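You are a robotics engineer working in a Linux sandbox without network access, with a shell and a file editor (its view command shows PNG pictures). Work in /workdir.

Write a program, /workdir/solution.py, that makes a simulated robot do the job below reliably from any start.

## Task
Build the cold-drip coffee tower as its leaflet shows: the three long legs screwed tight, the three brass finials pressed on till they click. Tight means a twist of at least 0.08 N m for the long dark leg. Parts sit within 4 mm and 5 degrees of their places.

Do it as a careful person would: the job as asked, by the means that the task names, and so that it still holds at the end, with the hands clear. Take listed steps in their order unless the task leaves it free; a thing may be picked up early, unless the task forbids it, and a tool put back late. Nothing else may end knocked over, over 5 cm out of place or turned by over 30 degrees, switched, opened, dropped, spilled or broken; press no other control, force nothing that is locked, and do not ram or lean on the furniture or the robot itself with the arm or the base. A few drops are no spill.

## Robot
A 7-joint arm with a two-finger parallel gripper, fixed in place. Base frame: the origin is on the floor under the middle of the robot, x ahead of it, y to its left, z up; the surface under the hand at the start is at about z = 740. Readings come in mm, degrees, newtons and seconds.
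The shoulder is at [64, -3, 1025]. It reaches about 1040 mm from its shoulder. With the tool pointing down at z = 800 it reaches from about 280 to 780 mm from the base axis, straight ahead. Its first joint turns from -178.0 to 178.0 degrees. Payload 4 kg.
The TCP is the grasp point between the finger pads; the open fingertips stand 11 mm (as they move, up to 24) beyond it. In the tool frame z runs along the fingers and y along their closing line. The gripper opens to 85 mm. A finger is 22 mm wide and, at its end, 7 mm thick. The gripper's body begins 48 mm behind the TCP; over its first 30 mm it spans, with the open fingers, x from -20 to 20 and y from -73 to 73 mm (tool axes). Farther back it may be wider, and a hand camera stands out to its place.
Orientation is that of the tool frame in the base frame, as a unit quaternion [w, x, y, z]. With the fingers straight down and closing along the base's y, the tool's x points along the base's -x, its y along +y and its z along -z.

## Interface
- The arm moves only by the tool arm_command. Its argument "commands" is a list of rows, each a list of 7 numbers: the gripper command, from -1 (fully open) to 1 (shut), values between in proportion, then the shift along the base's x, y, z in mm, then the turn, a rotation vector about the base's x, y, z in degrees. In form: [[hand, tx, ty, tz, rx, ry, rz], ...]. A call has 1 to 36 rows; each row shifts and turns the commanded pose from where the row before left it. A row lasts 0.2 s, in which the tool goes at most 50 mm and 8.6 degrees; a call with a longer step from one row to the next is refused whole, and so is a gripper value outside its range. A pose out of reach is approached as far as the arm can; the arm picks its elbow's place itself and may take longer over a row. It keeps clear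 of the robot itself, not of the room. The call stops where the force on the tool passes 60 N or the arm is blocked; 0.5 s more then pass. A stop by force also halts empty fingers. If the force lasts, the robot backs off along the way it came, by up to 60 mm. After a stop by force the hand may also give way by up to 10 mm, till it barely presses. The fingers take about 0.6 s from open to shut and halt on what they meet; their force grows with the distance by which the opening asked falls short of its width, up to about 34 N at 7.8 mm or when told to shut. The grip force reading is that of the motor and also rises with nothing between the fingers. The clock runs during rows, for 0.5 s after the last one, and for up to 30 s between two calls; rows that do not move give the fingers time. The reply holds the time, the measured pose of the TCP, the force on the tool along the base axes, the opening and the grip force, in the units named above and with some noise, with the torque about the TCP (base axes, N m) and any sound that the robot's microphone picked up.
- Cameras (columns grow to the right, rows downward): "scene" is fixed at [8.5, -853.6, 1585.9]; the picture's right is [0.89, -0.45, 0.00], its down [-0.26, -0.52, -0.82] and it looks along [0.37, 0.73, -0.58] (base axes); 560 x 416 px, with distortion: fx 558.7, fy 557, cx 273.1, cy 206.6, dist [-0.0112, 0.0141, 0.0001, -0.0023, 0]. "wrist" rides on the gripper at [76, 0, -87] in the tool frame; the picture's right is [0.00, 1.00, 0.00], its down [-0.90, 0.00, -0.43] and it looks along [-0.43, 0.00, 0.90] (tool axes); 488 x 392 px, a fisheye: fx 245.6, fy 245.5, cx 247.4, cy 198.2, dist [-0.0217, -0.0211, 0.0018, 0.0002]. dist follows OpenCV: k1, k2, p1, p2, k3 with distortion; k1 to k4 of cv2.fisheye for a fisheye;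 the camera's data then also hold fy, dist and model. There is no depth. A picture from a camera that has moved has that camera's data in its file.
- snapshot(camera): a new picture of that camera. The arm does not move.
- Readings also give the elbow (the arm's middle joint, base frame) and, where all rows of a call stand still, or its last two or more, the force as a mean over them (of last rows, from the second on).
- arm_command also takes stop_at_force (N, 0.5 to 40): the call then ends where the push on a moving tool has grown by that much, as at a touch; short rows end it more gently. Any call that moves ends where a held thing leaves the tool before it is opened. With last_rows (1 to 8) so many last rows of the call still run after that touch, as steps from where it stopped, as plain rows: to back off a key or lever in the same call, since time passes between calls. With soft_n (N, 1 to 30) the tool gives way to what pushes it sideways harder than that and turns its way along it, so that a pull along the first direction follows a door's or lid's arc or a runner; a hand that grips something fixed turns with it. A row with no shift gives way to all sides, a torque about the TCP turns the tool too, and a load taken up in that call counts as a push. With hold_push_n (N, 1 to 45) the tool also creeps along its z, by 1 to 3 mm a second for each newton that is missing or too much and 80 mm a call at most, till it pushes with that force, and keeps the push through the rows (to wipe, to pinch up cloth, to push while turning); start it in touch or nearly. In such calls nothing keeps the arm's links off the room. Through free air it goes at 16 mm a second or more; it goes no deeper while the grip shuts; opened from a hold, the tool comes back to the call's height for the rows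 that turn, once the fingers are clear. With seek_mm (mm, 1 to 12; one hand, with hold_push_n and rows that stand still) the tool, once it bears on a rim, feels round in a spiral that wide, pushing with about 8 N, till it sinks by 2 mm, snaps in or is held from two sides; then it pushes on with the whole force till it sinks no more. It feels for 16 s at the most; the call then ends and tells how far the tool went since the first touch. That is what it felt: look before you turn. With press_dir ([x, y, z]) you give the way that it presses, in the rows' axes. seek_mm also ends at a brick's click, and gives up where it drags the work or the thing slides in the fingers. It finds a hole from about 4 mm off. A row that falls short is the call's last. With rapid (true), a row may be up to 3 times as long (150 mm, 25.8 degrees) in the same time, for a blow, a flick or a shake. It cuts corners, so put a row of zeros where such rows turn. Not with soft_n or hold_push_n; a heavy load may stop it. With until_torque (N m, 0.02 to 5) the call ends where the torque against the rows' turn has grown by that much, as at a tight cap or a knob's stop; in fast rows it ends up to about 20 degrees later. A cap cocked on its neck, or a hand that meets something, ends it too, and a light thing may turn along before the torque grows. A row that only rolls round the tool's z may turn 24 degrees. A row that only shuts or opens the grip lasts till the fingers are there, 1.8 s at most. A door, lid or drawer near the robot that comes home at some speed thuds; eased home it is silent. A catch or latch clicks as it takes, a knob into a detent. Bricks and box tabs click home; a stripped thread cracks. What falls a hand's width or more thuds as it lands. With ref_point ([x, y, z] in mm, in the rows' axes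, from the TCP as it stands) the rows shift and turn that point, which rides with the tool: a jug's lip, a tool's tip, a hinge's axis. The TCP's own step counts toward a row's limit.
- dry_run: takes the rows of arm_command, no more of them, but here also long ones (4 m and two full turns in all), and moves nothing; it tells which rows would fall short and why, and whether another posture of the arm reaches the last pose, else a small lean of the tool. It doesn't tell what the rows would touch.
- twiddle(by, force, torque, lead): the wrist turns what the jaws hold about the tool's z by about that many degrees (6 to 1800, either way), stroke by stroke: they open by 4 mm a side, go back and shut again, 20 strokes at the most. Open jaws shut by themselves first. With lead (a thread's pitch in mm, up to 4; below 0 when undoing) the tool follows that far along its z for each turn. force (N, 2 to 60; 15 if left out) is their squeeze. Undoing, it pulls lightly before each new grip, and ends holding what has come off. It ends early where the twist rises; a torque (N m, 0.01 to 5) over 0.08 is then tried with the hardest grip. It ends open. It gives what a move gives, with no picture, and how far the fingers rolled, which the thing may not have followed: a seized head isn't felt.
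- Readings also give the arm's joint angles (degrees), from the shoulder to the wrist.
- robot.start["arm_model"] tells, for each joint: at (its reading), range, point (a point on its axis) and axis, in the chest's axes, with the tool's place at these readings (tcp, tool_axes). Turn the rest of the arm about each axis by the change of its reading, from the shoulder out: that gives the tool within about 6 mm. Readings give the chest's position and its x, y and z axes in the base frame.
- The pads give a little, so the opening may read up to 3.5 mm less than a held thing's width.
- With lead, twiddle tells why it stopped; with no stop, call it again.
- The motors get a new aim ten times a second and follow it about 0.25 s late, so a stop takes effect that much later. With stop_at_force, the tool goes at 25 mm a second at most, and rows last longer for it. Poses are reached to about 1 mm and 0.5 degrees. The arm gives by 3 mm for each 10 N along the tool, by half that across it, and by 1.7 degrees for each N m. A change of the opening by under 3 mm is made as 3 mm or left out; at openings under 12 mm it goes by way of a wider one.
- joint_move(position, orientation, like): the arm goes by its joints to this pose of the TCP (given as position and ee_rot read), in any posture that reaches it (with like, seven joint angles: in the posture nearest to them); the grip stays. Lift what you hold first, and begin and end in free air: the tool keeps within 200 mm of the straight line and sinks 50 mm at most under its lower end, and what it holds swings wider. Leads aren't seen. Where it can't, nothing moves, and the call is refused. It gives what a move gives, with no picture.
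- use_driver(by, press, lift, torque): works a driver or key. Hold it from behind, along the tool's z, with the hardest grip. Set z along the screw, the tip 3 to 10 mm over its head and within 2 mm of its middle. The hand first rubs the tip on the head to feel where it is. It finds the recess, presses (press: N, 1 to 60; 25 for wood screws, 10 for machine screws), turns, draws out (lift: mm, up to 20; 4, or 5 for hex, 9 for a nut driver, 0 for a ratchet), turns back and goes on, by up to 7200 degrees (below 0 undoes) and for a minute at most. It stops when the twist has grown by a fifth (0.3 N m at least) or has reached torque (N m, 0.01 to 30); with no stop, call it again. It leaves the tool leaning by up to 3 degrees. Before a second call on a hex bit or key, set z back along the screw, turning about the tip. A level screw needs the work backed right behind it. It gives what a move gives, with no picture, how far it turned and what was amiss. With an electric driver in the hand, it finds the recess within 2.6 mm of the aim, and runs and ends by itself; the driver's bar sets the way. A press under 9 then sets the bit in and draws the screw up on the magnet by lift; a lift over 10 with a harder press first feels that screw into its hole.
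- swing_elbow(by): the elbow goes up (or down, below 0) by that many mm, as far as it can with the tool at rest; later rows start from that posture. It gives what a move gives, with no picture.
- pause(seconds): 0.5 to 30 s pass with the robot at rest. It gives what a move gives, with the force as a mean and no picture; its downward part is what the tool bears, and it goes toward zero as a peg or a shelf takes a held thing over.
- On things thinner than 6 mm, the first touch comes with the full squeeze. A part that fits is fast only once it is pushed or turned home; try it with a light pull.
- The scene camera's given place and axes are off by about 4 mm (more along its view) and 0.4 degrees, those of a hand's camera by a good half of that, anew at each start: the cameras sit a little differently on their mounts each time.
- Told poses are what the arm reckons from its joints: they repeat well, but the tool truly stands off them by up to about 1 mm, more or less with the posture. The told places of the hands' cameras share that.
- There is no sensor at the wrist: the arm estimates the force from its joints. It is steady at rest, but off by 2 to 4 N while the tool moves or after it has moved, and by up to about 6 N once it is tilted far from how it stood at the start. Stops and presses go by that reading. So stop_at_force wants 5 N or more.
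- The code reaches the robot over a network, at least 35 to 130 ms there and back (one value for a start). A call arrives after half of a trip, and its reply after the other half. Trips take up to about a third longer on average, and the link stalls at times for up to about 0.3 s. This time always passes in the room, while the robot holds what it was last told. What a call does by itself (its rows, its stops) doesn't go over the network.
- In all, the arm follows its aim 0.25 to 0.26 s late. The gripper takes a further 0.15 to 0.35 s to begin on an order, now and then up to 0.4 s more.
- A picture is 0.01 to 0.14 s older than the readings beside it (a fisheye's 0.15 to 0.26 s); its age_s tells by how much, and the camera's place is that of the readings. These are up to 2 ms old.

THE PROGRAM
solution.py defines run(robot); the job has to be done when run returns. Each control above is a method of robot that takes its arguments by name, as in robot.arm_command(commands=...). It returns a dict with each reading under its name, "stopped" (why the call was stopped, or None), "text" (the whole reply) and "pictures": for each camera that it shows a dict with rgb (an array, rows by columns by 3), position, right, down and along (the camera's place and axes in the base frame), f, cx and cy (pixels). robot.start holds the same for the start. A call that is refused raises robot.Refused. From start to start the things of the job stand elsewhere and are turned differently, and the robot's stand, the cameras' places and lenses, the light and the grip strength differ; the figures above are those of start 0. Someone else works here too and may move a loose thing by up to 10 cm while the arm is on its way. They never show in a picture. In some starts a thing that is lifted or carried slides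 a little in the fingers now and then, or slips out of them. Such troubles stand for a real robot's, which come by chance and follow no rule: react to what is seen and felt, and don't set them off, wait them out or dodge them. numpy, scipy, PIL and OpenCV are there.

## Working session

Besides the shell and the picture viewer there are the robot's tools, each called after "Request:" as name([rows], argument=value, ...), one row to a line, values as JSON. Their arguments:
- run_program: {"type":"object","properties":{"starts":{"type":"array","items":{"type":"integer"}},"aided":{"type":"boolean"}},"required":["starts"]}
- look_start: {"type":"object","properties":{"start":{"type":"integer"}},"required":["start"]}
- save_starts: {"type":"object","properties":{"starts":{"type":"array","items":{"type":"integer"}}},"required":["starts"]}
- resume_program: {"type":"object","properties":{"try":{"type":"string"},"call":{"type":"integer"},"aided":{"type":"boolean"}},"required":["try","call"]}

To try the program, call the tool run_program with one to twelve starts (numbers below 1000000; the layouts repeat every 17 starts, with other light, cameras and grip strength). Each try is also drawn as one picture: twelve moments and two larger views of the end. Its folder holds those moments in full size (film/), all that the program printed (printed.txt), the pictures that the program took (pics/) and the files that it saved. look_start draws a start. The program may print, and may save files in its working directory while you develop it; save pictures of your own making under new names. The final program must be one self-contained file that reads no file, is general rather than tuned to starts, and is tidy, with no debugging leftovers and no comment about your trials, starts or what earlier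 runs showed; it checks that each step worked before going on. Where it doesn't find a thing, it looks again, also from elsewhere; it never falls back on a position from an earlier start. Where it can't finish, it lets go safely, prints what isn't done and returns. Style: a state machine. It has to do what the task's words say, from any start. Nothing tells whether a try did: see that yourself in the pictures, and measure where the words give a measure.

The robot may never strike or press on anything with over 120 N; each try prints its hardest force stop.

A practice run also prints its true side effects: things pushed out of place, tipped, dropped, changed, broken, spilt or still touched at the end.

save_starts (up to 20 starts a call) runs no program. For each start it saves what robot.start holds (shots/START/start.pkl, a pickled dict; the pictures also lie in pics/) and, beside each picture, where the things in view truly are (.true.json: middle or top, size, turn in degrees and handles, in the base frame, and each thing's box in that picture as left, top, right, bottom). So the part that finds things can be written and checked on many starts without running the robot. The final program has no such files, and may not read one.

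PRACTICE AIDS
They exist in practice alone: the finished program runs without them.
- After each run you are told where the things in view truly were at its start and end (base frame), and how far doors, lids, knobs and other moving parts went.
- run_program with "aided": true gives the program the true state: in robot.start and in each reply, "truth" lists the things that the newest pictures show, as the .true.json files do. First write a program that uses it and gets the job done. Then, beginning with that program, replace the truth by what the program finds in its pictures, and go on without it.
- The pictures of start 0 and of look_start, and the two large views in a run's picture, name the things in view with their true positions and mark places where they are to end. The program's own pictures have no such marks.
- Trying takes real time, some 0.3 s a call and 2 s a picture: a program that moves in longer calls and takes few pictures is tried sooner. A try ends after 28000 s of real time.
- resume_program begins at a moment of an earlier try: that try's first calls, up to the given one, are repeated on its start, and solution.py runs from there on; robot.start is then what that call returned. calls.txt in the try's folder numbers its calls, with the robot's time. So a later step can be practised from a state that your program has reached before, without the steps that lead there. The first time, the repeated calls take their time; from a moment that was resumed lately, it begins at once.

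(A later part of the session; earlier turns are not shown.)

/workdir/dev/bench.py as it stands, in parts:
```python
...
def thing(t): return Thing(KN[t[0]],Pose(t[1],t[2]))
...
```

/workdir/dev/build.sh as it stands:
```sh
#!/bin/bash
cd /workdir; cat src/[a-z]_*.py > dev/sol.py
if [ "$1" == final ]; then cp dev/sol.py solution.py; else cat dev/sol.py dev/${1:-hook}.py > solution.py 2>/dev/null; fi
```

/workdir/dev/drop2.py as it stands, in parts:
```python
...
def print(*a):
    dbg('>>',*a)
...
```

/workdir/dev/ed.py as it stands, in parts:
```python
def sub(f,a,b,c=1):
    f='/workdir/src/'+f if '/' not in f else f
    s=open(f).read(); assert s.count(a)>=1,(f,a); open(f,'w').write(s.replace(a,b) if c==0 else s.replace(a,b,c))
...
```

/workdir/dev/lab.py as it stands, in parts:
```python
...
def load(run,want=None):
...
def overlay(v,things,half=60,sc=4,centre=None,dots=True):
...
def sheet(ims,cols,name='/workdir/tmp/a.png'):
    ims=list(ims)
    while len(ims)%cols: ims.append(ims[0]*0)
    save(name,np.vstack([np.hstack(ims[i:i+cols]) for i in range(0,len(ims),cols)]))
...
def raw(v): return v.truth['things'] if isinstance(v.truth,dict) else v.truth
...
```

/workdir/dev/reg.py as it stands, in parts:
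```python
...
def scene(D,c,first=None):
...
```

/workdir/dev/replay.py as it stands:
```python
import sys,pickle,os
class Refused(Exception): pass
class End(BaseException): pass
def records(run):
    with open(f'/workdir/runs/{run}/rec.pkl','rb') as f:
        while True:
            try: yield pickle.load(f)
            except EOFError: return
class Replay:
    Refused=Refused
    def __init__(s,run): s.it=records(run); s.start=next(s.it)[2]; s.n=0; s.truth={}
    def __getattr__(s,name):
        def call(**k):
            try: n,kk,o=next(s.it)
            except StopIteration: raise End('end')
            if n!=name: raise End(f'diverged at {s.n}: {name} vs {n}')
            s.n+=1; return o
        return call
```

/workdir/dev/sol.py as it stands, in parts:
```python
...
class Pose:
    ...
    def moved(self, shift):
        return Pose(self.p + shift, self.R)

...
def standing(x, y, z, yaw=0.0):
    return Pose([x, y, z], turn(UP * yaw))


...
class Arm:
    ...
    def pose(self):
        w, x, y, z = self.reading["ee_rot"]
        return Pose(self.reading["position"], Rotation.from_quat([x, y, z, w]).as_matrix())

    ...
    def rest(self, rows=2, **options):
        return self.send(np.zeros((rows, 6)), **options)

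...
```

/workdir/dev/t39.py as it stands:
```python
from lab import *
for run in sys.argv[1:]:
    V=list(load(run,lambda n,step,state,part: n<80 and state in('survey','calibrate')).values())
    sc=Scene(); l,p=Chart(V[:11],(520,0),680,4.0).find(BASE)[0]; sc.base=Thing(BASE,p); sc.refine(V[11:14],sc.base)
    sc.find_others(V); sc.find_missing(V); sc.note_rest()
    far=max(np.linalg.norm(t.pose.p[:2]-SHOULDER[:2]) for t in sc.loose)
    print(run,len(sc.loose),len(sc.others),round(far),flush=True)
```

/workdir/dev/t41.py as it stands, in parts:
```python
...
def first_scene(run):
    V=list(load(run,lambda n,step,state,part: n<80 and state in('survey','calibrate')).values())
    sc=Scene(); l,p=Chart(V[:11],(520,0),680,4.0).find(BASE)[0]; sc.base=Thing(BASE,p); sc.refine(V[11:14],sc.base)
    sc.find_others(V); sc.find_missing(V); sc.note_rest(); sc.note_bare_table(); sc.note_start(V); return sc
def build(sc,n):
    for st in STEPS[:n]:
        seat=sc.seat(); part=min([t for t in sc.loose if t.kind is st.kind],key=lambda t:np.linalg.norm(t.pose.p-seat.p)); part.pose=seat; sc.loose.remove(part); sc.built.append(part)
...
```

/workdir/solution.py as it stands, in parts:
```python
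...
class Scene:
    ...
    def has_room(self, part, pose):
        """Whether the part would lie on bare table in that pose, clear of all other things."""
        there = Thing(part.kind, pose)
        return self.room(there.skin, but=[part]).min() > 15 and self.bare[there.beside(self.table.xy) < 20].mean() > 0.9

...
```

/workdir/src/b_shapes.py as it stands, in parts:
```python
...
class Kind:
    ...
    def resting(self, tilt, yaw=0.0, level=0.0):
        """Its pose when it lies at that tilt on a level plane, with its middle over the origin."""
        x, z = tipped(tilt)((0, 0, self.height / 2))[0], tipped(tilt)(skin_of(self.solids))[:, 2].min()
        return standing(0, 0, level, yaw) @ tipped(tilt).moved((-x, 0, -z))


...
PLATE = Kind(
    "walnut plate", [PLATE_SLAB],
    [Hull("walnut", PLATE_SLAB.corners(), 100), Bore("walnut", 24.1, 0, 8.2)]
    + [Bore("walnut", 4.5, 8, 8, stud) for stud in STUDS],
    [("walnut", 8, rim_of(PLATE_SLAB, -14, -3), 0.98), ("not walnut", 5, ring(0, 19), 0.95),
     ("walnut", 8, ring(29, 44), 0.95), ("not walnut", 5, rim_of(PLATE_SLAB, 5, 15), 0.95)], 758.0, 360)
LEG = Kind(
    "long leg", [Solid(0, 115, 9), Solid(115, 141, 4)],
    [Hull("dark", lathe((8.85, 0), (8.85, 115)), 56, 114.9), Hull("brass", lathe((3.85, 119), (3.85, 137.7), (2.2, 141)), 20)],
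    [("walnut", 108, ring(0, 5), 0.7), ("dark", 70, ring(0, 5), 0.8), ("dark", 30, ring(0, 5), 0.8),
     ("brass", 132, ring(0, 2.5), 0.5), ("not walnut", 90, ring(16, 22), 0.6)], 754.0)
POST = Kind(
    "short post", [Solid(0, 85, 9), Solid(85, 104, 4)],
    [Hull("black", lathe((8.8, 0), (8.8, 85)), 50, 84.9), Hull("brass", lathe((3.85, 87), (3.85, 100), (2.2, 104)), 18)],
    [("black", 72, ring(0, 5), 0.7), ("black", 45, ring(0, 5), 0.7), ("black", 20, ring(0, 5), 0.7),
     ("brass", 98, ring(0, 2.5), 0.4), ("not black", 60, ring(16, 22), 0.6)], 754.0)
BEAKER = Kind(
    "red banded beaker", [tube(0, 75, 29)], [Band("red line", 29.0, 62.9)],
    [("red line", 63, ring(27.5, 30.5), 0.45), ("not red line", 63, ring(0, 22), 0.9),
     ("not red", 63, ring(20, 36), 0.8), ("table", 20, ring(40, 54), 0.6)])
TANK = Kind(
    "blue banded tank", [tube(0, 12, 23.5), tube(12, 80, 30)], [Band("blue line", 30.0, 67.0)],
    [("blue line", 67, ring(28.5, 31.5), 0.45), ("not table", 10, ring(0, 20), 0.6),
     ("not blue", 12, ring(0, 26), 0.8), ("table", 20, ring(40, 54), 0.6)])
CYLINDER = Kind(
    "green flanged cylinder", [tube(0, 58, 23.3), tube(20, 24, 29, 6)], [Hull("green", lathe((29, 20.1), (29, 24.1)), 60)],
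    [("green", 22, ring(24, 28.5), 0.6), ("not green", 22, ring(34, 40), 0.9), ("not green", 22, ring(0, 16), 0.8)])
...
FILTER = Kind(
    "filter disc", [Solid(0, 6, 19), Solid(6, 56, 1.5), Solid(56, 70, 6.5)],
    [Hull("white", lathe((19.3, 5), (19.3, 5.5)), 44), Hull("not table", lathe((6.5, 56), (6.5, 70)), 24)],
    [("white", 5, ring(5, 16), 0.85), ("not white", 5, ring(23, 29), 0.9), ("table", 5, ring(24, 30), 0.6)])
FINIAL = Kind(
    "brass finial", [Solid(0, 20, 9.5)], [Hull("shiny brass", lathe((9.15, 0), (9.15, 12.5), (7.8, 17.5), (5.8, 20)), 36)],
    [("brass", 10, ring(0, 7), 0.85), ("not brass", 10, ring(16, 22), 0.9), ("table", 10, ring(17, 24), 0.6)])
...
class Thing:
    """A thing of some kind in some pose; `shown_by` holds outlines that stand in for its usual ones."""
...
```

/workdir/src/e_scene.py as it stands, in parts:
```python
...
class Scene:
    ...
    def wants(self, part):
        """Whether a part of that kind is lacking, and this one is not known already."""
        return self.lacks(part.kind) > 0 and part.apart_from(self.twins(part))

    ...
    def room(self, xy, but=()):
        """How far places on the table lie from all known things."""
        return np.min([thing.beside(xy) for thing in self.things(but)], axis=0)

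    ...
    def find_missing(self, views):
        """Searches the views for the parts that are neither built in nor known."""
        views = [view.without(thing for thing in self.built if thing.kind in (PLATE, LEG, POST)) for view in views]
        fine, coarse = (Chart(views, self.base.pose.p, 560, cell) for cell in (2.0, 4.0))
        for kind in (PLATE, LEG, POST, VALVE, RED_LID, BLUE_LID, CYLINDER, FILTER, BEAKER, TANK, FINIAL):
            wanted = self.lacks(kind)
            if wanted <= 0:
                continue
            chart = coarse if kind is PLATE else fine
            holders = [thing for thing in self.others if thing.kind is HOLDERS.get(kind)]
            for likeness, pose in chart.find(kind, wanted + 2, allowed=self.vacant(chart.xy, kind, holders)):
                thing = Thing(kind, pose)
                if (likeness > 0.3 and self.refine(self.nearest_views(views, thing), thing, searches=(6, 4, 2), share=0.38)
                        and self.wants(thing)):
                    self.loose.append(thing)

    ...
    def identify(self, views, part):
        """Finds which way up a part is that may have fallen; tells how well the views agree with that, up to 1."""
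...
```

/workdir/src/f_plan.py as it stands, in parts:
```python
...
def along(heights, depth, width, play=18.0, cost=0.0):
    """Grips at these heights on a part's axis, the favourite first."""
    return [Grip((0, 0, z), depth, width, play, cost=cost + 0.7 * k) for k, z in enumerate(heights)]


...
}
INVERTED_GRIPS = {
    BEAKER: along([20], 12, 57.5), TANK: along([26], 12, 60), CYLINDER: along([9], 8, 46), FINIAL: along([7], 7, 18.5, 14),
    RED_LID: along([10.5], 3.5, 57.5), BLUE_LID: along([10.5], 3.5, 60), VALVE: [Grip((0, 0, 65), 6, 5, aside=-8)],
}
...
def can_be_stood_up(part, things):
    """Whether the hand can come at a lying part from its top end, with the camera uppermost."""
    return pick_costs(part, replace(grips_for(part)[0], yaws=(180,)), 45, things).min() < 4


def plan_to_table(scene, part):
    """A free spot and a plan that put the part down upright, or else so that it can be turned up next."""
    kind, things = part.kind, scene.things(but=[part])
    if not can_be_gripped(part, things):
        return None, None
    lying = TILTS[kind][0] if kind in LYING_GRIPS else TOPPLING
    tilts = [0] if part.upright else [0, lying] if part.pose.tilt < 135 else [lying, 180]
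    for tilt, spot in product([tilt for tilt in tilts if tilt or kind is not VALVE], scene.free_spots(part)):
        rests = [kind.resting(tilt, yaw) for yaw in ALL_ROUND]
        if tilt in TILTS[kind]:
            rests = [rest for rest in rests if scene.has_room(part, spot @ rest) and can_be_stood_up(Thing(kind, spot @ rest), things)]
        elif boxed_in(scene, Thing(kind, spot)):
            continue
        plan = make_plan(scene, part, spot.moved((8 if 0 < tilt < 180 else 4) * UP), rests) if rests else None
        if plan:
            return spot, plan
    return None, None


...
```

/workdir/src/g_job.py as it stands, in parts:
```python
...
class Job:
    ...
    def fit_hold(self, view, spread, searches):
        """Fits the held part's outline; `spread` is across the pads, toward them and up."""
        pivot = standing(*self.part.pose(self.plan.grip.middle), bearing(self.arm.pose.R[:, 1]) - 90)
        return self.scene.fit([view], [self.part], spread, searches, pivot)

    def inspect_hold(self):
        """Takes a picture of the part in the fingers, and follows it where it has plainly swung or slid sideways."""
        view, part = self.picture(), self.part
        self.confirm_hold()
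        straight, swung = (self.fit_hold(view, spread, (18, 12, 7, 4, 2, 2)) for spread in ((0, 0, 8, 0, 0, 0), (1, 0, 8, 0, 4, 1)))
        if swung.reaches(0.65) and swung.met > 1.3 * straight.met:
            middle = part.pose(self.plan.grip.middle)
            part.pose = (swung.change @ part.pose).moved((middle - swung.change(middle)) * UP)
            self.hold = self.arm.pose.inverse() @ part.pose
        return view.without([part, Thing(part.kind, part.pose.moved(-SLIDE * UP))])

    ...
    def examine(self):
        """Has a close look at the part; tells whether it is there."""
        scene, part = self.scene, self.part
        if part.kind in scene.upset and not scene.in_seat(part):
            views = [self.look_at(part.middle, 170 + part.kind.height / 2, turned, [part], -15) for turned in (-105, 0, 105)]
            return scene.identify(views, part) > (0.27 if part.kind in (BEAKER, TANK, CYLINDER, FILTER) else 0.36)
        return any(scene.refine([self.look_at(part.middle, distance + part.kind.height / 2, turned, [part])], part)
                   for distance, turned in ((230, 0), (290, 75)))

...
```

View /workdir/tmp/a.png

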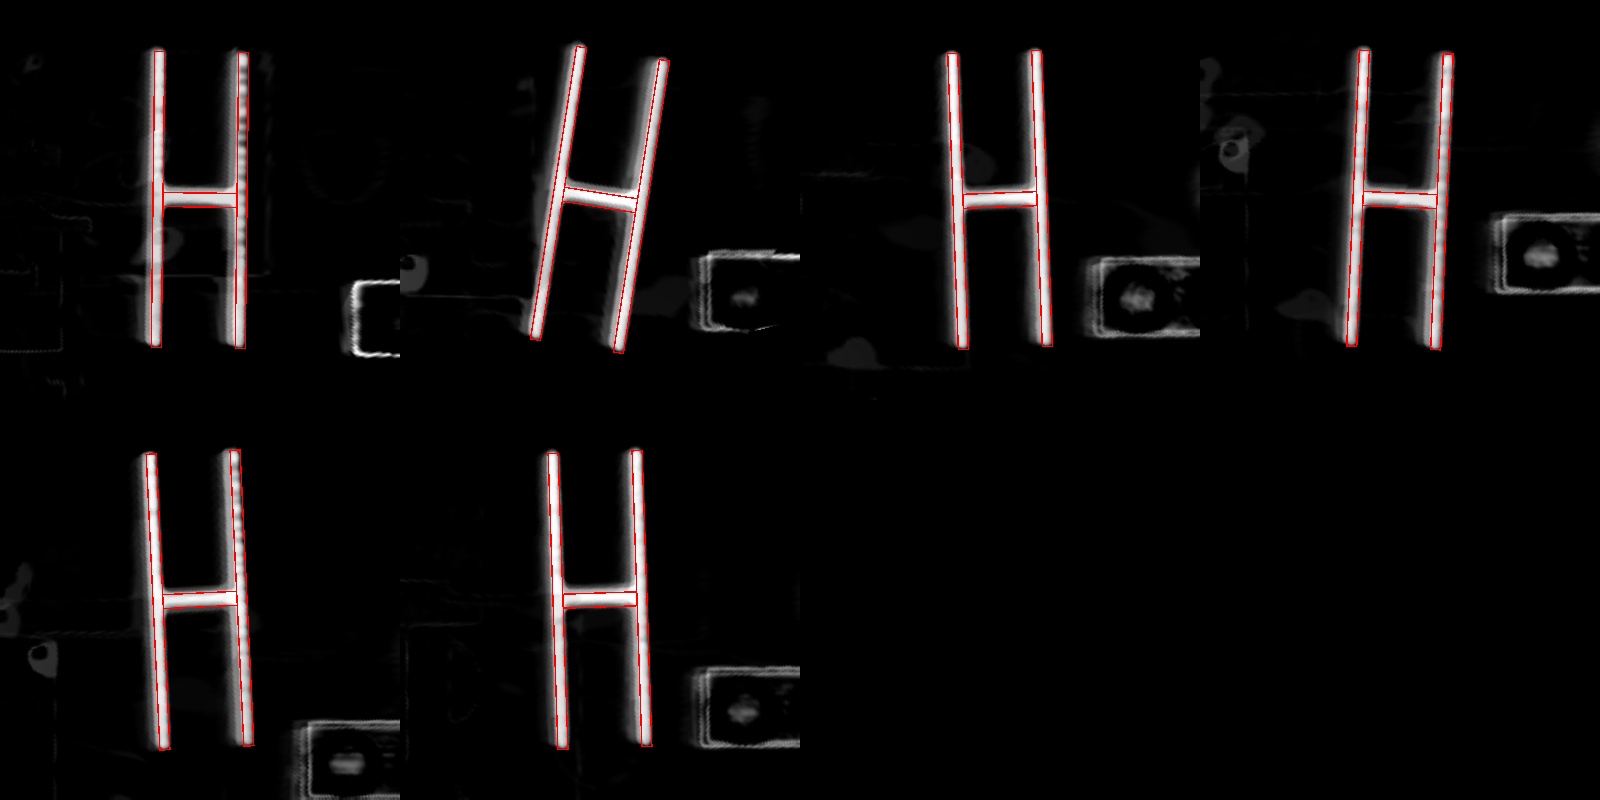

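```bash
cd /workdir/dev; cat > /tmp/e.py <<'E'
from ed import *
sub('e_scene.py','''                        and self.wants(thing)):
                    self.loose.append(thing)''','''                        and self.wants(thing) and self.room(thing.middle, but=holders) > 4):
                    self.loose.append(thing)''')
sub('f_plan.py','''INVERTED_GRIPS = {
''','''INVERTED_GRIPS = {
    LEG: along([17], 19, 18, 20), POST: along([17], 19, 18, 20),
''')
sub('g_job.py','''(0.27 if part.kind in (BEAKER, TANK, CYLINDER, FILTER) else 0.36)''','''(0.27 if part.kind in (BEAKER, TANK, CYLINDER, FILTER) else 0.4)''')
E
PYTHONPATH=. python /tmp/e.py; ./build.sh
awk '$4=="ok" && $3!~/beaker|tank|cyl|filter/ {print $5,$3}' /tmp/old_prepare.txt | sort -n | head -8 | tr '\n' ';'; echo
cat > t54.py <<'E'
from t41 import *
sc=first_scene('029_start3'); build(sc,13)
L=[t for t in sc.loose if t.kind is FINIAL]; part=max(L,key=lambda t:np.linalg.norm(t.pose.p-(814,160,740)))
part.pose=FINIAL.resting(180,0,754).moved((577,129,0))
sc.identify(list(load('029_start3',lambda n,*a: 1006<n<=1017).values()),part)
spot,plan=plan_to_table(sc,part); print(spot and spot.p,plan and (plan.grip,plan.rest.tilt))
sc=first_scene('029_start6'); build(sc,8)
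part=[t for t in sc.loose if t.kind is POST][0]; part.pose=POST.resting(180,0,740).moved((602,256,0))
spot,plan=plan_to_table(sc,part); print(spot and spot.p,plan and (plan.grip,plan.rest.tilt))
E
python t54.py; python t39.py 029_start3 029_start9 027_start7 025_start4 024_start1 020_start12
```

```text
0.00 brass_finial;0.50 blue_lid;0.53 blue_lid;0.53 blue_lid;0.53 red_funnel_lid;0.54 blue_lid;0.55 red_funnel_lid;0.57 brass_finial;
   id [577. 129. 764.] 0.61 [576.76 128.7  764.  ] 180 0
[608.44 -74.79 740.  ] (Grip(middle=(0, 0, 7), depth=7, width=18.5, play=14, yaws=array([  0,  15,  30,  45,  60,  75,  90, 105, 120, 135, 150, 165, 180, 195, 210, 225, 240, 255, 270, 285, 300, 315, 330, 345]), cost=0.0, tilt=180.0, aside=0.0, roll=0.0), 90.0)
[650.28 244.64 740.  ] (Grip(middle=(0, 0, 17), depth=16.7, width=18, play=20, yaws=array([  0,  15,  30,  45,  60,  75,  90, 105, 120, 135, 150, 165, 180, 195, 210, 225, 240, 255, 270, 285, 300, 315, 330, 345]), cost=3.0, tilt=180.0, aside=0.0, roll=0.0), 90.00000000000001)
029_start3 18 4 785
029_start9 18 4 807
027_start7 18 4 732
025_start4 18 4 713
024_start1 18 4 681
020_start12 18 4 781
```

```bash
cd /workdir; f=runs/029_start0/log.txt; n=$(grep -n "DROP 16" $f|head -1|cut -d: -f1); tail -n +$n $f | cut -c1-190 | head -30; echo; f=runs/029_start5/log.txt; grep -n ">>\|DROP" $f | cut -c1-150
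```

```text
DROP 16 blue lid from [ 481.7   54.3 1055.2] thud
>> trouble with part 17: dropped
#1311 t=2726 [16] recover blue lid [ 480.6   54.  1081.6] j 
#1313 t=2728 [16] search blue lid [ 480.1   53.6 1131.6] j 
    identify blue lid from [487.   65.3 767.5] score 0.55 middle [485.5  76.1 770.5] tilt 180 heading 0 8.7s true-est [-0.5 -0.1 -0.5] z [763.0, 778.0] tilt 180
    identify blue lid from [457.   74.3 767.5] score 0.60 middle [485.6  76.1 770.5] tilt 180 heading 0 8.4s true-est [-0.6 -0.1 -0.5] z [763.0, 778.0] tilt 180
    identify blue lid from [493.   95.3 747.5] score 0.60 middle [485.6  76.1 770.5] tilt 180 heading 0 8.2s true-est [-0.6 -0.1 -0.5] z [763.0, 778.0] tilt 180
    loose 2 missing [] ['rack', 'stand', 'leaflet', 'shelf rest']
#1323 t=2750 [16] prepare blue lid [473.3  -6.3 965. ] j 
    identify blue lid from [485.5  76.1 770.5] score 0.54 middle [485.3  75.8 770.5] tilt 180 heading 0 9.3s true-est [-0.3  0.2 -0.5] z [763.0, 778.0] tilt 180
#1335 t=2803 [16] make_room blue lid [512.7  19.4 821.8] j 
>> trouble with part 17: the hand cannot get at the blue lid
#1335 t=2803 [16] recover blue lid [512.7  19.4 821.8] j 
#1337 t=2824 [16] search blue lid [512.5  19.3 872.2] j 
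    loose 2 missing [] ['rack', 'stand', 'leaflet', 'shelf rest']
#1348 t=2850 [16] survey blue lid [475.3 -38.7 964.7] j 
    match blue banded  14 v 11 [0.2 0.2 0. ] [ 0.   0.  -0.3] 1673/2157 -> [478.3 145.2 963. ]
    match blue banded  14 v 11 [0.2 0.2 0. ] [ 0.   0.  -0.3] 1680/2155 -> [478.3 145.2 963. ]
    loose 2 missing [] ['shelf rest', 'rack', 'stand', 'leaflet']
#1384 t=2892 [16] prepare blue lid [ 296.8 -507.4 1129.8] j 
    identify blue lid from [485.3  75.8 770.5] score 0.53 middle [485.1  75.8 770.5] tilt 180 heading 0 7.6s true-est [-0.1  0.2 -0.5] z [763.0, 778.0] tilt 180
#1396 t=2931 [16] make_room blue lid [512.2  19.2 821.6] j 
>> trouble with part 17: the hand cannot get at the blue lid
#1396 t=2931 [16] recover blue lid [512.2  19.2 821.6] j 
#1398 t=2953 [16] search blue lid [511.9  18.8 872.1] j 
    loose 2 missing [] ['shelf rest', 'rack', 'stand', 'leaflet']
#1409 t=2979 [16] survey blue lid [474.9 -38.9 965.3] j 
    match blue banded  14 v 11 [-0.1 -0.   0. ] [ 0.  0. -0.] 1689/2142 -> [478.2 145.2 963. ]
    match blue banded  14 v 11 [-0.1 -0.   0. ] [ 0.  0. -0.] 1688/2140 -> [478.2 145.2 963. ]
    loose 2 missing [] ['shelf rest', 'rack', 'stand', 'leaflet']

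16:DROP 0 long leg from [589.7  95.2 793.5] 
17:>> trouble with part 1: dropped
44:>> trouble with part 1: the seat is not to be felt where it should be
194:DROP 4 red funnel lid from [407.5 143.8 876.2] thud
195:>> trouble with part 5: dropped
381:>> trouble with part 11: the seat is not to be felt where it should be
393:>> trouble with part 11: the seat is not to be felt where it should be
420:>> trouble with part 11: the arm was stopped on its way: stopped in row 3: the held thing left the tool; the commanded pose is now the measured on
466:DROP 11 walnut plate from [ 500.8  292.8 1021.8] 
467:>> trouble with part 12: dropped
550:DROP 13 brass finial from [445.  142.7 986.5] snapthud
551:>> trouble with part 14: dropped
712:DROP 16 blue lid from [ 522.4   56.  1005.2] thud
713:>> trouble with part 17: dropped
773:>> the tower is built
```

```bash
cd /workdir/dev; cat > t50.py <<'E'
from lab import *
ims=[]
V=load('029_start5',lambda k,step,state,part: step==11 and state=='prepare')
print(list(V))
L=list(V.values())
for v in L[:4]:
    T=[t for t in raw(v) if 'plate' in t['name']]; print(v.n,[(t['centre'],t['tilt'],t['yaw']) for t in T])
    t=min(T,key=lambda t:t['centre'][2]); ims.append(overlay(v,[Thing(PLATE,standing(*t['centre'][:2],756))],125,2,dots=False))
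sheet(ims,4)
E
python t50.py
```

```text
[1101, 1138, 1141, 1144]
1101 [([378.0, 504.0, 762.0], 0, -86.0), ([537.0, 196.0, 882.0], 0, -90.0)]
1138 [([576.0, 406.0, 755.0], 173, 39.0), ([537.0, 196.0, 882.0], 0, -90.0)]
1141 [([576.0, 406.0, 755.0], 173, 39.0), ([537.0, 196.0, 882.0], 0, -90.0)]
1144 [([576.0, 406.0, 755.0], 173, 39.0), ([537.0, 196.0, 882.0], 0, -90.0)]
```

View /workdir/tmp/a.png

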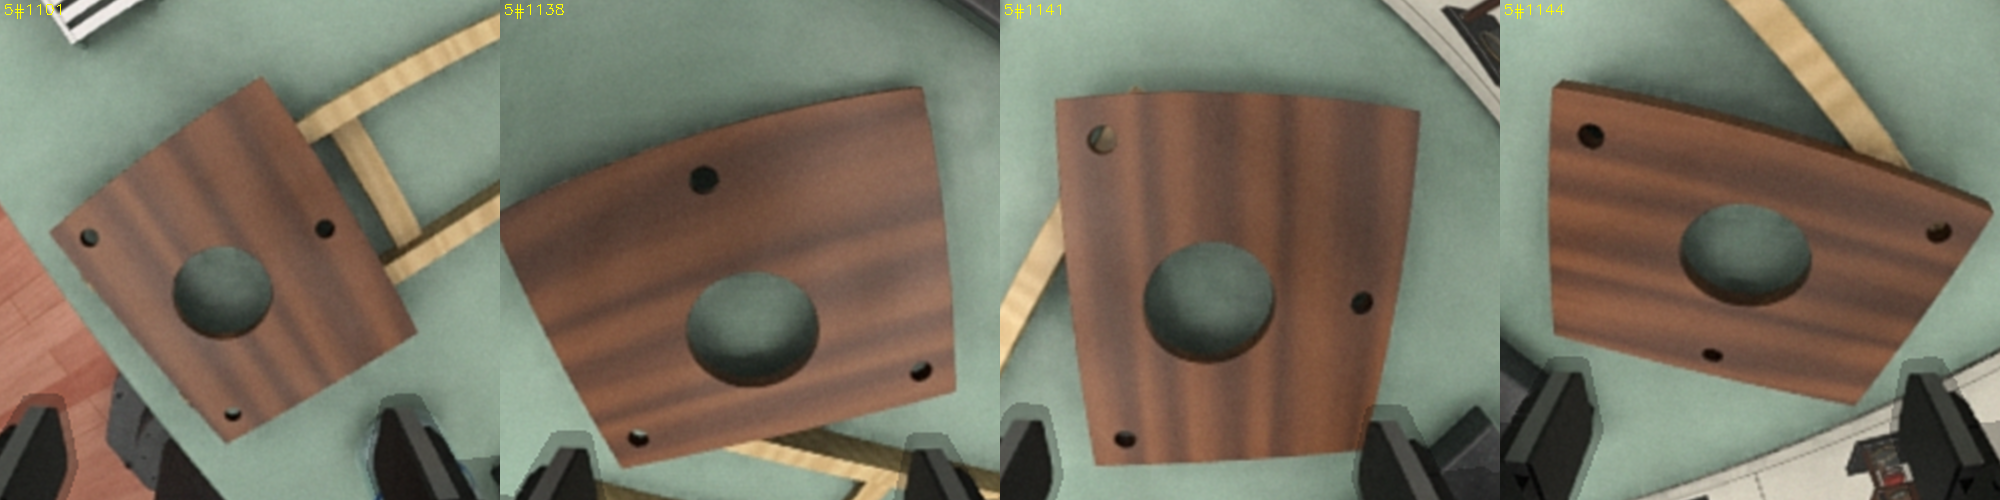

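```bash
cd /workdir; f=runs/029_start5/log.txt; sed -n '17,62p;362,440p' $f | cut -c1-190
```

```text
>> trouble with part 1: dropped
#84 t=160 [0] recover long leg [590.3  95.6 896.8] j 
#86 t=163 [0] search long leg [590.6  95.5 947. ] j 
    identify long leg from [589.3  74.4 810.5] score 0.95 middle [588.6  76.1 810.5] tilt 0 heading 0 12.7s true-est [ 0.4 -0.1 -0.5] z [740.0, 881.0] tilt 0
    identify long leg from [ 589.8 -291.6  769. ] score 0.60 middle [ 586.  -311.8  749. ] tilt 90 heading 0 4.6s true-est [ -5.  268.8  75. ] z [754.0, 895.0] tilt 0
    identify long leg from [ 525.8 -291.6  769. ] score 0.60 middle [ 527.7 -312.5  749. ] tilt 90 heading -179 8.7s true-est [ 53.3 269.5  75. ] z [754.0, 895.0] tilt 0
    loose 18 missing [] ['rack', 'stand', 'leaflet', 'shelf rest']
#96 t=183 [0] prepare long leg [ 593.2  132.1 1033.9] j 
    identify long leg from [588.6  76.1 810.5] score 0.97 middle [588.4  76.2 810.5] tilt 0 heading 0 21.1s true-est [ 0.6 -0.2 -0.5] z [740.0, 881.0] tilt 0
    plan grip (0, 0, 98) yaw 15 lean 0 -> [582.8 196.  763. ] tilt 0 yaw 15 lean 0 0.5s
#107 t=233 [0] grasp long leg [572.6 114.6 943. ] j 
    match long leg 1 v 1 [ 0. -0.  0.] [0. 0. 0.] 58/61 -> [588.5  76.2 740. ]
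    match long leg 1 v 1 [ 0. -0.  0.] [0. 0. 0.] 58/61 -> [588.5  76.2 740. ]
    match long leg 1 v 1 [ 0.6 -0.3  0. ] [0. 0. 0.] 42/46 -> [587.9  76.2 740. ]
    match long leg 1 v 1 [ 0.6 -0.3  0. ] [0. 0. 0.] 42/46 -> [587.9  76.2 740. ]
#116 t=260 [0] draw_out long leg [588.6  76.1 844.7] j 
#119 t=263 [0] carry long leg [587.9  75.7 863.8] j [14 40 10 84 -7 57 13]
    match long leg 1 v 1 [-0.   0.  -7.8] [0. 0. 0.] 42/48 -> [582.7 195.7 801.8]
    match long leg 1 v 1 [-0.   0.  -0.2] [0. 0. 0.] 31/45 -> [582.7 195.7 809.4]
    match long leg 1 v 1 [-0.3  0.  -3.7] [0.  0.8 0. ] 37/47 -> [584.3 196.2 805.9]
    match long leg 1 v 1 [-0.2  0.  -0.7] [-0.   1.5  0. ] 37/47 -> [585.3 196.4 809. ]
    match base 1 v 1 [-0.4  0.1  0. ] [ 0.   0.  -0.2] 100/127 -> [524.3 196.  740. ]
    match base 1 v 1 [-0.6  0.1  0. ] [ 0.   0.  -0.2] 102/127 -> [524.2 196.  740. ]
#123 t=269 [0] seat long leg [583.4 195.6 914.3] j [26 40  9 74 -6 67 -1]
    #128 arm_command {'stop_at_force': 7.0} [582.9, 195.8, 879.4] F [-0.4, 0.3, -0.6] o 17.6 ["stopped in row 9: touch 
    #129 arm_command {'hold_push_n': 10} [583.0, 195.8, 879.4] F [-4.0, -0.9, 10.6] o 17.6 ['mean force: [-3.48, -0.79, 9.13]'] 
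#131 t=286 [0] probe long leg [583.3 195.9 891.4] j 
>> trouble with part 1: the seat is not to be felt where it should be
#146 t=305 [0] recover long leg [585.1 189.2 867.4] j 
#148 t=307 [0] carry long leg [582.5 189.1 870.8] j [24 42  8 77 -6 61  0]
    match long leg 1 v 1 [0.  0.  7.8] [0. 0. 0.] 23/39 -> [673.9   2.  783.3]
    match long leg 1 v 1 [0.  0.  2.6] [0. 0. 0.] 23/45 -> [673.9   2.  778.1]
    match long leg 1 v 1 [0.2 0.  8.2] [-0.  -1.3  0. ] 28/38 -> [671.4   2.  783.8]
    match long leg 1 v 1 [-0.1 -0.   3.9] [ 0.  -2.5  0. ] 29/43 -> [669.7   2.  779.5]
#152 t=314 [0] put_down long leg [674.9   1.9 880.2] j 
#156 t=326 [0] release long leg [676.2   1.8 835.9] j 
#159 t=329 [0] search long leg [675.8   1.5 908.2] j 
    loose 18 missing [] ['rack', 'stand', 'leaflet', 'shelf rest']
#169 t=348 [0] survey long leg [ 683.9   37.7 1033.8] j 
    match base 1 v 11 [1.4 0.2 0. ] [0.  0.  0.3] 1822/2032 -> [525.6 196.2 740. ]
    match base 1 v 11 [1.4 0.2 0. ] [0.  0.  0.3] 1827/2033 -> [525.6 196.2 740. ]
    loose 18 missing [] ['shelf rest', 'rack', 'stand', 'leaflet']
#205 t=392 [0] prepare long leg [ 297.1 -507.9 1130.2] j 
    identify long leg from [674.8   1.9 810.5] score 0.90 middle [674.4   1.9 810.5] tilt 0 heading 0 6.8s true-est [ 0.6 -0.9 -0.5] z [740.0, 881.0] tilt 0
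    plan grip (0, 0, 98) yaw 0 lean 0 -> [583.6 196.4 763. ] tilt 0 yaw 15 lean 0 0.2s
#217 t=426 [0] grasp long leg [663.8  42.8 942.3] j 
#837 t=1758 [10] prepare short post [ 483.   122.2 1072.6] j 
    match short post 1 v 1 [-0.6 -0.2  0. ] [0. 0. 0.] 53/54 -> [510.1 -96.6 754. ]
    match short post 1 v 1 [-0.6 -0.2  0. ] [0. 0. 0.] 54/54 -> [510.1 -96.6 754. ]
    plan grip (0, 0, 68) yaw -15 lean 0 -> [489.7 256.1 886. ] tilt 0 yaw 31 lean 0 0.4s
#841 t=1766 [10] grasp short post [ 530.9 -100.3  984.2] j 
    match short post 1 v 1 [-0.3  0.1  0. ] [0. 0. 0.] 53/54 -> [509.8 -96.5 754. ]
    match short post 1 v 1 [-0.3  0.1  0. ] [0. 0. 0.] 53/54 -> [509.8 -96.5 754. ]
    match short post 1 v 1 [ 0.2 -0.1 -0. ] [ 0.  0. -0.] 29/35 -> [509.6 -96.4 754. ]
    match short post 1 v 1 [ 0.2 -0.1 -0. ] [ 0.  0. -0.] 29/35 -> [509.6 -96.4 754. ]
#850 t=1780 [10] carry short post [510.  -96.6 826.6] j [ -9  36   5 101  -4  44   1]
    match short post 1 v 1 [  0.   -0.  -12.6] [0. 0. 0.] 18/40 -> [490.3 256.3 926.5]
    match short post 1 v 1 [ 0. -0. -1.] [0. 0. 0.] 15/36 -> [490.3 256.3 938.1]
    match short post 1 v 1 [ -0.2   0.  -13.3] [ 0.  3. -0.] 22/40 -> [493.5 258.2 925.9]
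    match short post 1 v 1 [-0.  -0.  -1.2] [-0.   0.5 -0. ] 15/36 -> [490.8 256.6 937.9]
    match short post 10 v 1 [0.1 0.  0. ] [ 0.   0.  -0.1] 245/282 -> [491.1 136.2 886. ]
    match short post 10 v 1 [0.1 0.  0. ] [ 0.   0.  -0.1] 246/282 -> [491.1 136.2 886. ]
#855 t=1791 [10] seat short post [ 490.5  256.1 1011.7] j [25 28 -9 76  4 76 -4]
#872 t=1820 [10] probe short post [488.1 255.8 967.5] j 
    #890 arm_command {'stop_at_force': 7.0} [494.2, 250.0, 971.5] F [-0.3, -3.3, 0.3] o 17.6 ["stopped in row 14: touch 
>> trouble with part 11: the seat is not to be felt where it should be
#891 t=1840 [10] recover short post [494.3 250.1 971.5] j 
#893 t=1842 [10] carry short post [494.4 250.  999.4] j [25 29 -9 77  5 75 -3]
    match short post 1 v 1 [ 0.  -0.   1.6] [ 0.  0. -0.] 23/34 -> [489.3 255.3 940.3]
    match short post 1 v 1 [ 0.  -0.   1.6] [ 0.  0. -0.] 23/34 -> [489.3 255.3 940.4]
    match short post 1 v 1 [0.  0.  1.6] [-0.  -0.2 -0. ] 23/34 -> [489.1 255.2 940.3]
    match short post 1 v 1 [ 0.  -0.   1.6] [-0.  -0.2 -0. ] 23/34 -> [489.1 255.2 940.3]
    match short post 10 v 1 [-0.2  0.1  0. ] [ 0.  0. -0.] 249/288 -> [490.9 136.3 886. ]
    match short post 10 v 1 [-0.2  0.1  0. ] [ 0.  0. -0.] 250/288 -> [490.9 136.3 886. ]
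#897 t=1847 [10] seat short post [ 490.1  255.7 1011.3] j [25 29 -9 75  5 77 -4]
#905 t=1867 [10] probe short post [490.  256.5 974.3] j 
    #911 arm_command {'stop_at_force': 7.0} [493.7, 251.2, 971.3] F [0.1, -1.4, -0.6] o 17.6 ["stopped in row 14: touch 
>> trouble with part 11: the seat is not to be felt where it should be
#912 t=1876 [10] recover short post [493.7 251.2 971.3] j 
#914 t=1878 [10] carry short post [493.5 251.3 981.1] j [25 30 -9 80  5 71 -4]
    match short post 1 v 1 [-0.   0.  -0.5] [ 0.  0. -0.] 16/35 -> [371.2 242.2 774.2]
    match short post 1 v 1 [-0.   0.  -0.3] [ 0.  0. -0.] 15/36 -> [371.2 242.2 774.3]
    match short post 1 v 1 [-0.   0.   0.5] [ 0. -2.  0.] 22/34 -> [369.6 240.5 775.2]
    match short post 1 v 1 [-0.   0.   0.5] [-0.  -2.1 -0. ] 23/34 -> [369.5 240.5 775.1]
#918 t=1886 [10] put_down short post [371.8 242.8 847.2] j 
    #928 arm_command {'stop_at_force': 7.0} [372.0, 242.9, 807.5] F [-1.4, -0.9, 0.1] o 17.6 ["stopped in row 8: touch 
#928 t=1903 [10] release short post [372.  242.9 807.5] j 
#931 t=1907 [10] search short post [372.3 243.4 875.3] j 
    loose 8 missing [] ['shelf rest', 'rack', 'stand', 'leaflet']
#941 t=1926 [10] survey short post [ 357.4  276.  1015.4] j 
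    match short post 10 v 11 [0.2 0.1 0. ] [0. 0. 0.] 2262/2598 -> [491.  136.4 886. ]
    match short post 10 v 11 [0.2 0.1 0. ] [0. 0. 0.] 2264/2598 -> [491.  136.4 886. ]
    loose 8 missing [] ['shelf rest', 'rack', 'stand', 'leaflet']
#977 t=1967 [10] prepare short post [ 295.7 -507.3 1130. ] j 
    match short post 1 v 1 [1.5 2.  0. ] [0. 0. 0.] 53/53 -> [373.1 244.2 740. ]
    match short post 1 v 1 [1.5 2.  0. ] [0. 0. 0.] 53/53 -> [373.1 244.2 740. ]
    plan grip (0, 0, 68) yaw 45 lean 0 -> [489.9 256.4 886. ] tilt 0 yaw 30 lean 0 0.2s
#983 t=1990 [10] grasp short post [388.  253.9 970.4] j 
    match short post 1 v 1 [-0.3 -0.2  0. ] [0. 0. 0.] 53/54 -> [372.8 244.  740. ]
    match short post 1 v 1 [-0.3 -0.2  0. ] [0. 0. 0.] 53/54 -> [372.8 244.  740. ]
    match short post 1 v 1 [ 0.1 -0.4  0. ] [0. 0. 0.] 27/35 -> [372.5 244.3 740. ]
    match short post 1 v 1 [ 0.1 -0.4  0. ] [0. 0. 0.] 27/35 -> [372.4 244.3 740. ]
#1000 t=2011 [10] carry short post [373.  244.3 812.7] j [ 14  37 -35 113  33  40 -25]
    #1002 arm_command {} [375.0, 244.5, 858.1] F [0.1, -1.8, -0.7] o 11.7 ['stopped in row 3: the held thing left the tool 
>> trouble with part 11: the arm was stopped on its way: stopped in row 3: the held thing left the tool; the commanded pose is now the measured one
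#1002 t=2014 [10] recover short post [375.  244.5 858.1] j 
#1004 t=2016 [10] search short post [374.5 244.1 908.1] j 
    identify short post from [377. 243. 792.] score 1.04 middle [374.3 242.9 792. ] tilt 0 heading 0 1.4s true-est [ 0.7 -0.9  0. ] z [740.0, 844.0] tilt 0
    identify short post from [425.5 282.7 938.2] score 0.14 middle [419.3 276.8 940.5] tilt 14 heading 42 2.6s true-est [  71.7 -140.8   -2.5] z [886.0, 990.0] tilt 0
    identify short post from [479. 270. 792.] score 0.22 middle [486.9 273.7 816.2] tilt 0 heading 0 5.6s true-est [-111.9  -31.7  -24.2] z [740.0, 844.0] tilt 0
    loose 8 missing [] ['shelf rest', 'rack', 'stand', 'leaflet']
#1014 t=2035 [10] survey short post [ 360.4  278.  1014.9] j 
    match short post 10 v 11 [0.2 0.  0. ] [0.  0.  0.1] 2267/2614 -> [491.2 136.5 886. ]
    match short post 10 v 11 [0.2 0.  0. ] [0.  0.  0.1] 2267/2614 -> [491.2 136.5 886. ]
    loose 8 missing [] ['shelf rest', 'rack', 'stand', 'leaflet']
#1050 t=2086 [10] prepare short post [ 296.3 -507.5 1129.7] j 
    identify short post from [374.3 242.9 792. ] score 1.07 middle [374.3 242.8 792. ] tilt 0 heading 0 1.8s true-est [ 0.7 -0.8  0. ] z [740.0, 844.0] tilt 0
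    plan grip (0, 0, 68) yaw 45 lean 0 -> [489.9 256.4 886. ] tilt 0 yaw 31 lean 0 0.1s
#1062 t=2124 [10] grasp short post [349.  262.2 909.8] j 
    match short post 1 v 1 [-0.1 -0.3  0. ] [0. 0. 0.] 54/54 -> [374.2 242.5 740. ]
    match short post 1 v 1 [-0.1 -0.3  0. ] [0. 0. 0.] 54/54 -> [374.2 242.5 740. ]
    match short post 1 v 1 [ 0.2 -0.2  0. ] [ 0.  0. -0.] 24/35 -> [373.8 242.6 740. ]
    match short post 1 v 1 [ 0.2 -0.2  0. ] [ 0.  0. -0.] 24/35 -> [373.8 242.6 740. ]
#1073 t=2143 [10] draw_out short post [374.2 242.6 813.2] j 
#1076 t=2146 [10] carry short post [374.5 242.6 833.5] j [  7  38 -44 112  36  45 -27]
```

```bash
cd /workdir/dev; ./build.sh final; python - <<'E'
import ast,re,collections
src=open('/workdir/solution.py').read(); tree=ast.parse(src)
words=collections.Counter(re.findall(r'[A-Za-z_]\w*',src))
names=set()
for n in ast.walk(tree):
    if isinstance(n,(ast.FunctionDef,ast.ClassDef)): names.add(n.name)
    if isinstance(n,ast.Name) and isinstance(n.ctx,ast.Store): names.add(n.id)
    if isinstance(n,ast.Attribute) and isinstance(n.ctx,ast.Store): names.add(n.attr)
    if isinstance(n,ast.alias): names.add(n.asname or n.name)
    if isinstance(n,ast.arg): names.add(n.arg)
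print('once:',[n for n in names if words[n]<2])
for f in [n for n in ast.walk(tree) if isinstance(n,ast.FunctionDef)]:
    st={x.id for x in ast.walk(f) if isinstance(x,ast.Name) and isinstance(x.ctx,ast.Store)}|{a.arg for a in f.args.args}
    ld={x.id for x in ast.walk(f) if isinstance(x,ast.Name) and isinstance(x.ctx,ast.Load)}
    u=st-ld-{'_','self'}
    if u: print(f.name,u)
print([(i+1,len(l)) for i,l in enumerate(src.split('\n')) if len(l)>130], len(src.split('\n')))
cols=re.findall(r'^    "([a-z ]+)": lambda',src,re.M); print({c:len(re.findall(f'"(?:not )?{c}"',src))-1 for c in cols})
E
grep -n "open(\|truth\|pickle\|print(" ../solution.py; timeout 500 python t9.py 0 4 8 9 13 2>&1 | tail -8 | cut -c1-220
```

```text
once: ['__call__', '__matmul__', '__post_init__']
edge {'eye'}
[(1467, 135), (1646, 132)] 2047
{'table': 20, 'red': 8, 'blue': 8, 'green': 6, 'white': 9, 'brass': 13, 'shiny brass': 3, 'gold': 7, 'wood': 7, 'walnut': 15, 'grey': 3, 'steel': 3, 'dark': 4, 'black': 7, 'glass': 11, 'wire': 3, 'red line': 5, 'blue line': 3}
1552:                print(f"trouble with part {len(self.scene.built) + 1}: {trouble}")
2036:        print("not done:", ", ".join(step.kind.name for step in STEPS[len(self.scene.built):]))
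2041:        print("the tower is built")
0: 3:-8 4:-15 5:8 L5 !shelf5 L5 !shelf11 12:-8 13:-8 14:-8 25s
4: 3:-8 4:-15 L5 !shelf5 7:8 L5 !shelf11 12:-15 13:-8 16:-8 25s
8: 3:-8 4:15 5:8 L5 !shelf5 L5 !shelf11 12:-15 17:8 26s
9: [early brass f] 0:8 [3 relay 15] 3:-8 !shelf3 4:-8 5:22 L5 !shelf5 6:-8 7:15 8:8 L0 !shelf11 12:15 13:-8 !shelf14 15:8 16:8 17:15 29s
13: 3:-8 4:-15 L5 !shelf5 L5 !shelf11 13:-15 17:8 28s
```

```bash
cd /workdir/dev; cat > /tmp/e.py <<'E'
from ed import *
sub('f_plan.py','''            rests = [rest for rest in rests if scene.has_room(part, spot @ rest) and can_be_stood_up(Thing(kind, spot @ rest), things)]''',
'''            rests = [rest for rest in rests
                     if scene.has_room(part, spot @ rest) and can_be_stood_up(Thing(kind, spot @ rest), things)]''')
sub('g_job.py','''        straight, swung = (self.fit_hold(view, spread, (18, 12, 7, 4, 2, 2)) for spread in ((0, 0, 8, 0, 0, 0), (1, 0, 8, 0, 4, 1)))''',
'''        straight, swung = (self.fit_hold(view, spread, (18, 12, 7, 4, 2, 2))
                           for spread in ((0, 0, 8, 0, 0, 0), (1, 0, 8, 0, 4, 1)))''')
E
PYTHONPATH=. python /tmp/e.py; ./build.sh final; cp -r ../src src_v8; python -c "import ast;ast.parse(open('/workdir/solution.py').read())"; tail -5 ../solution.py; md5sum ../solution.py
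```

```text
        return None


def run(robot):
    Job(robot).run()
7aa24b9f2b197ed181553e56bb47bb38  ../solution.py
```

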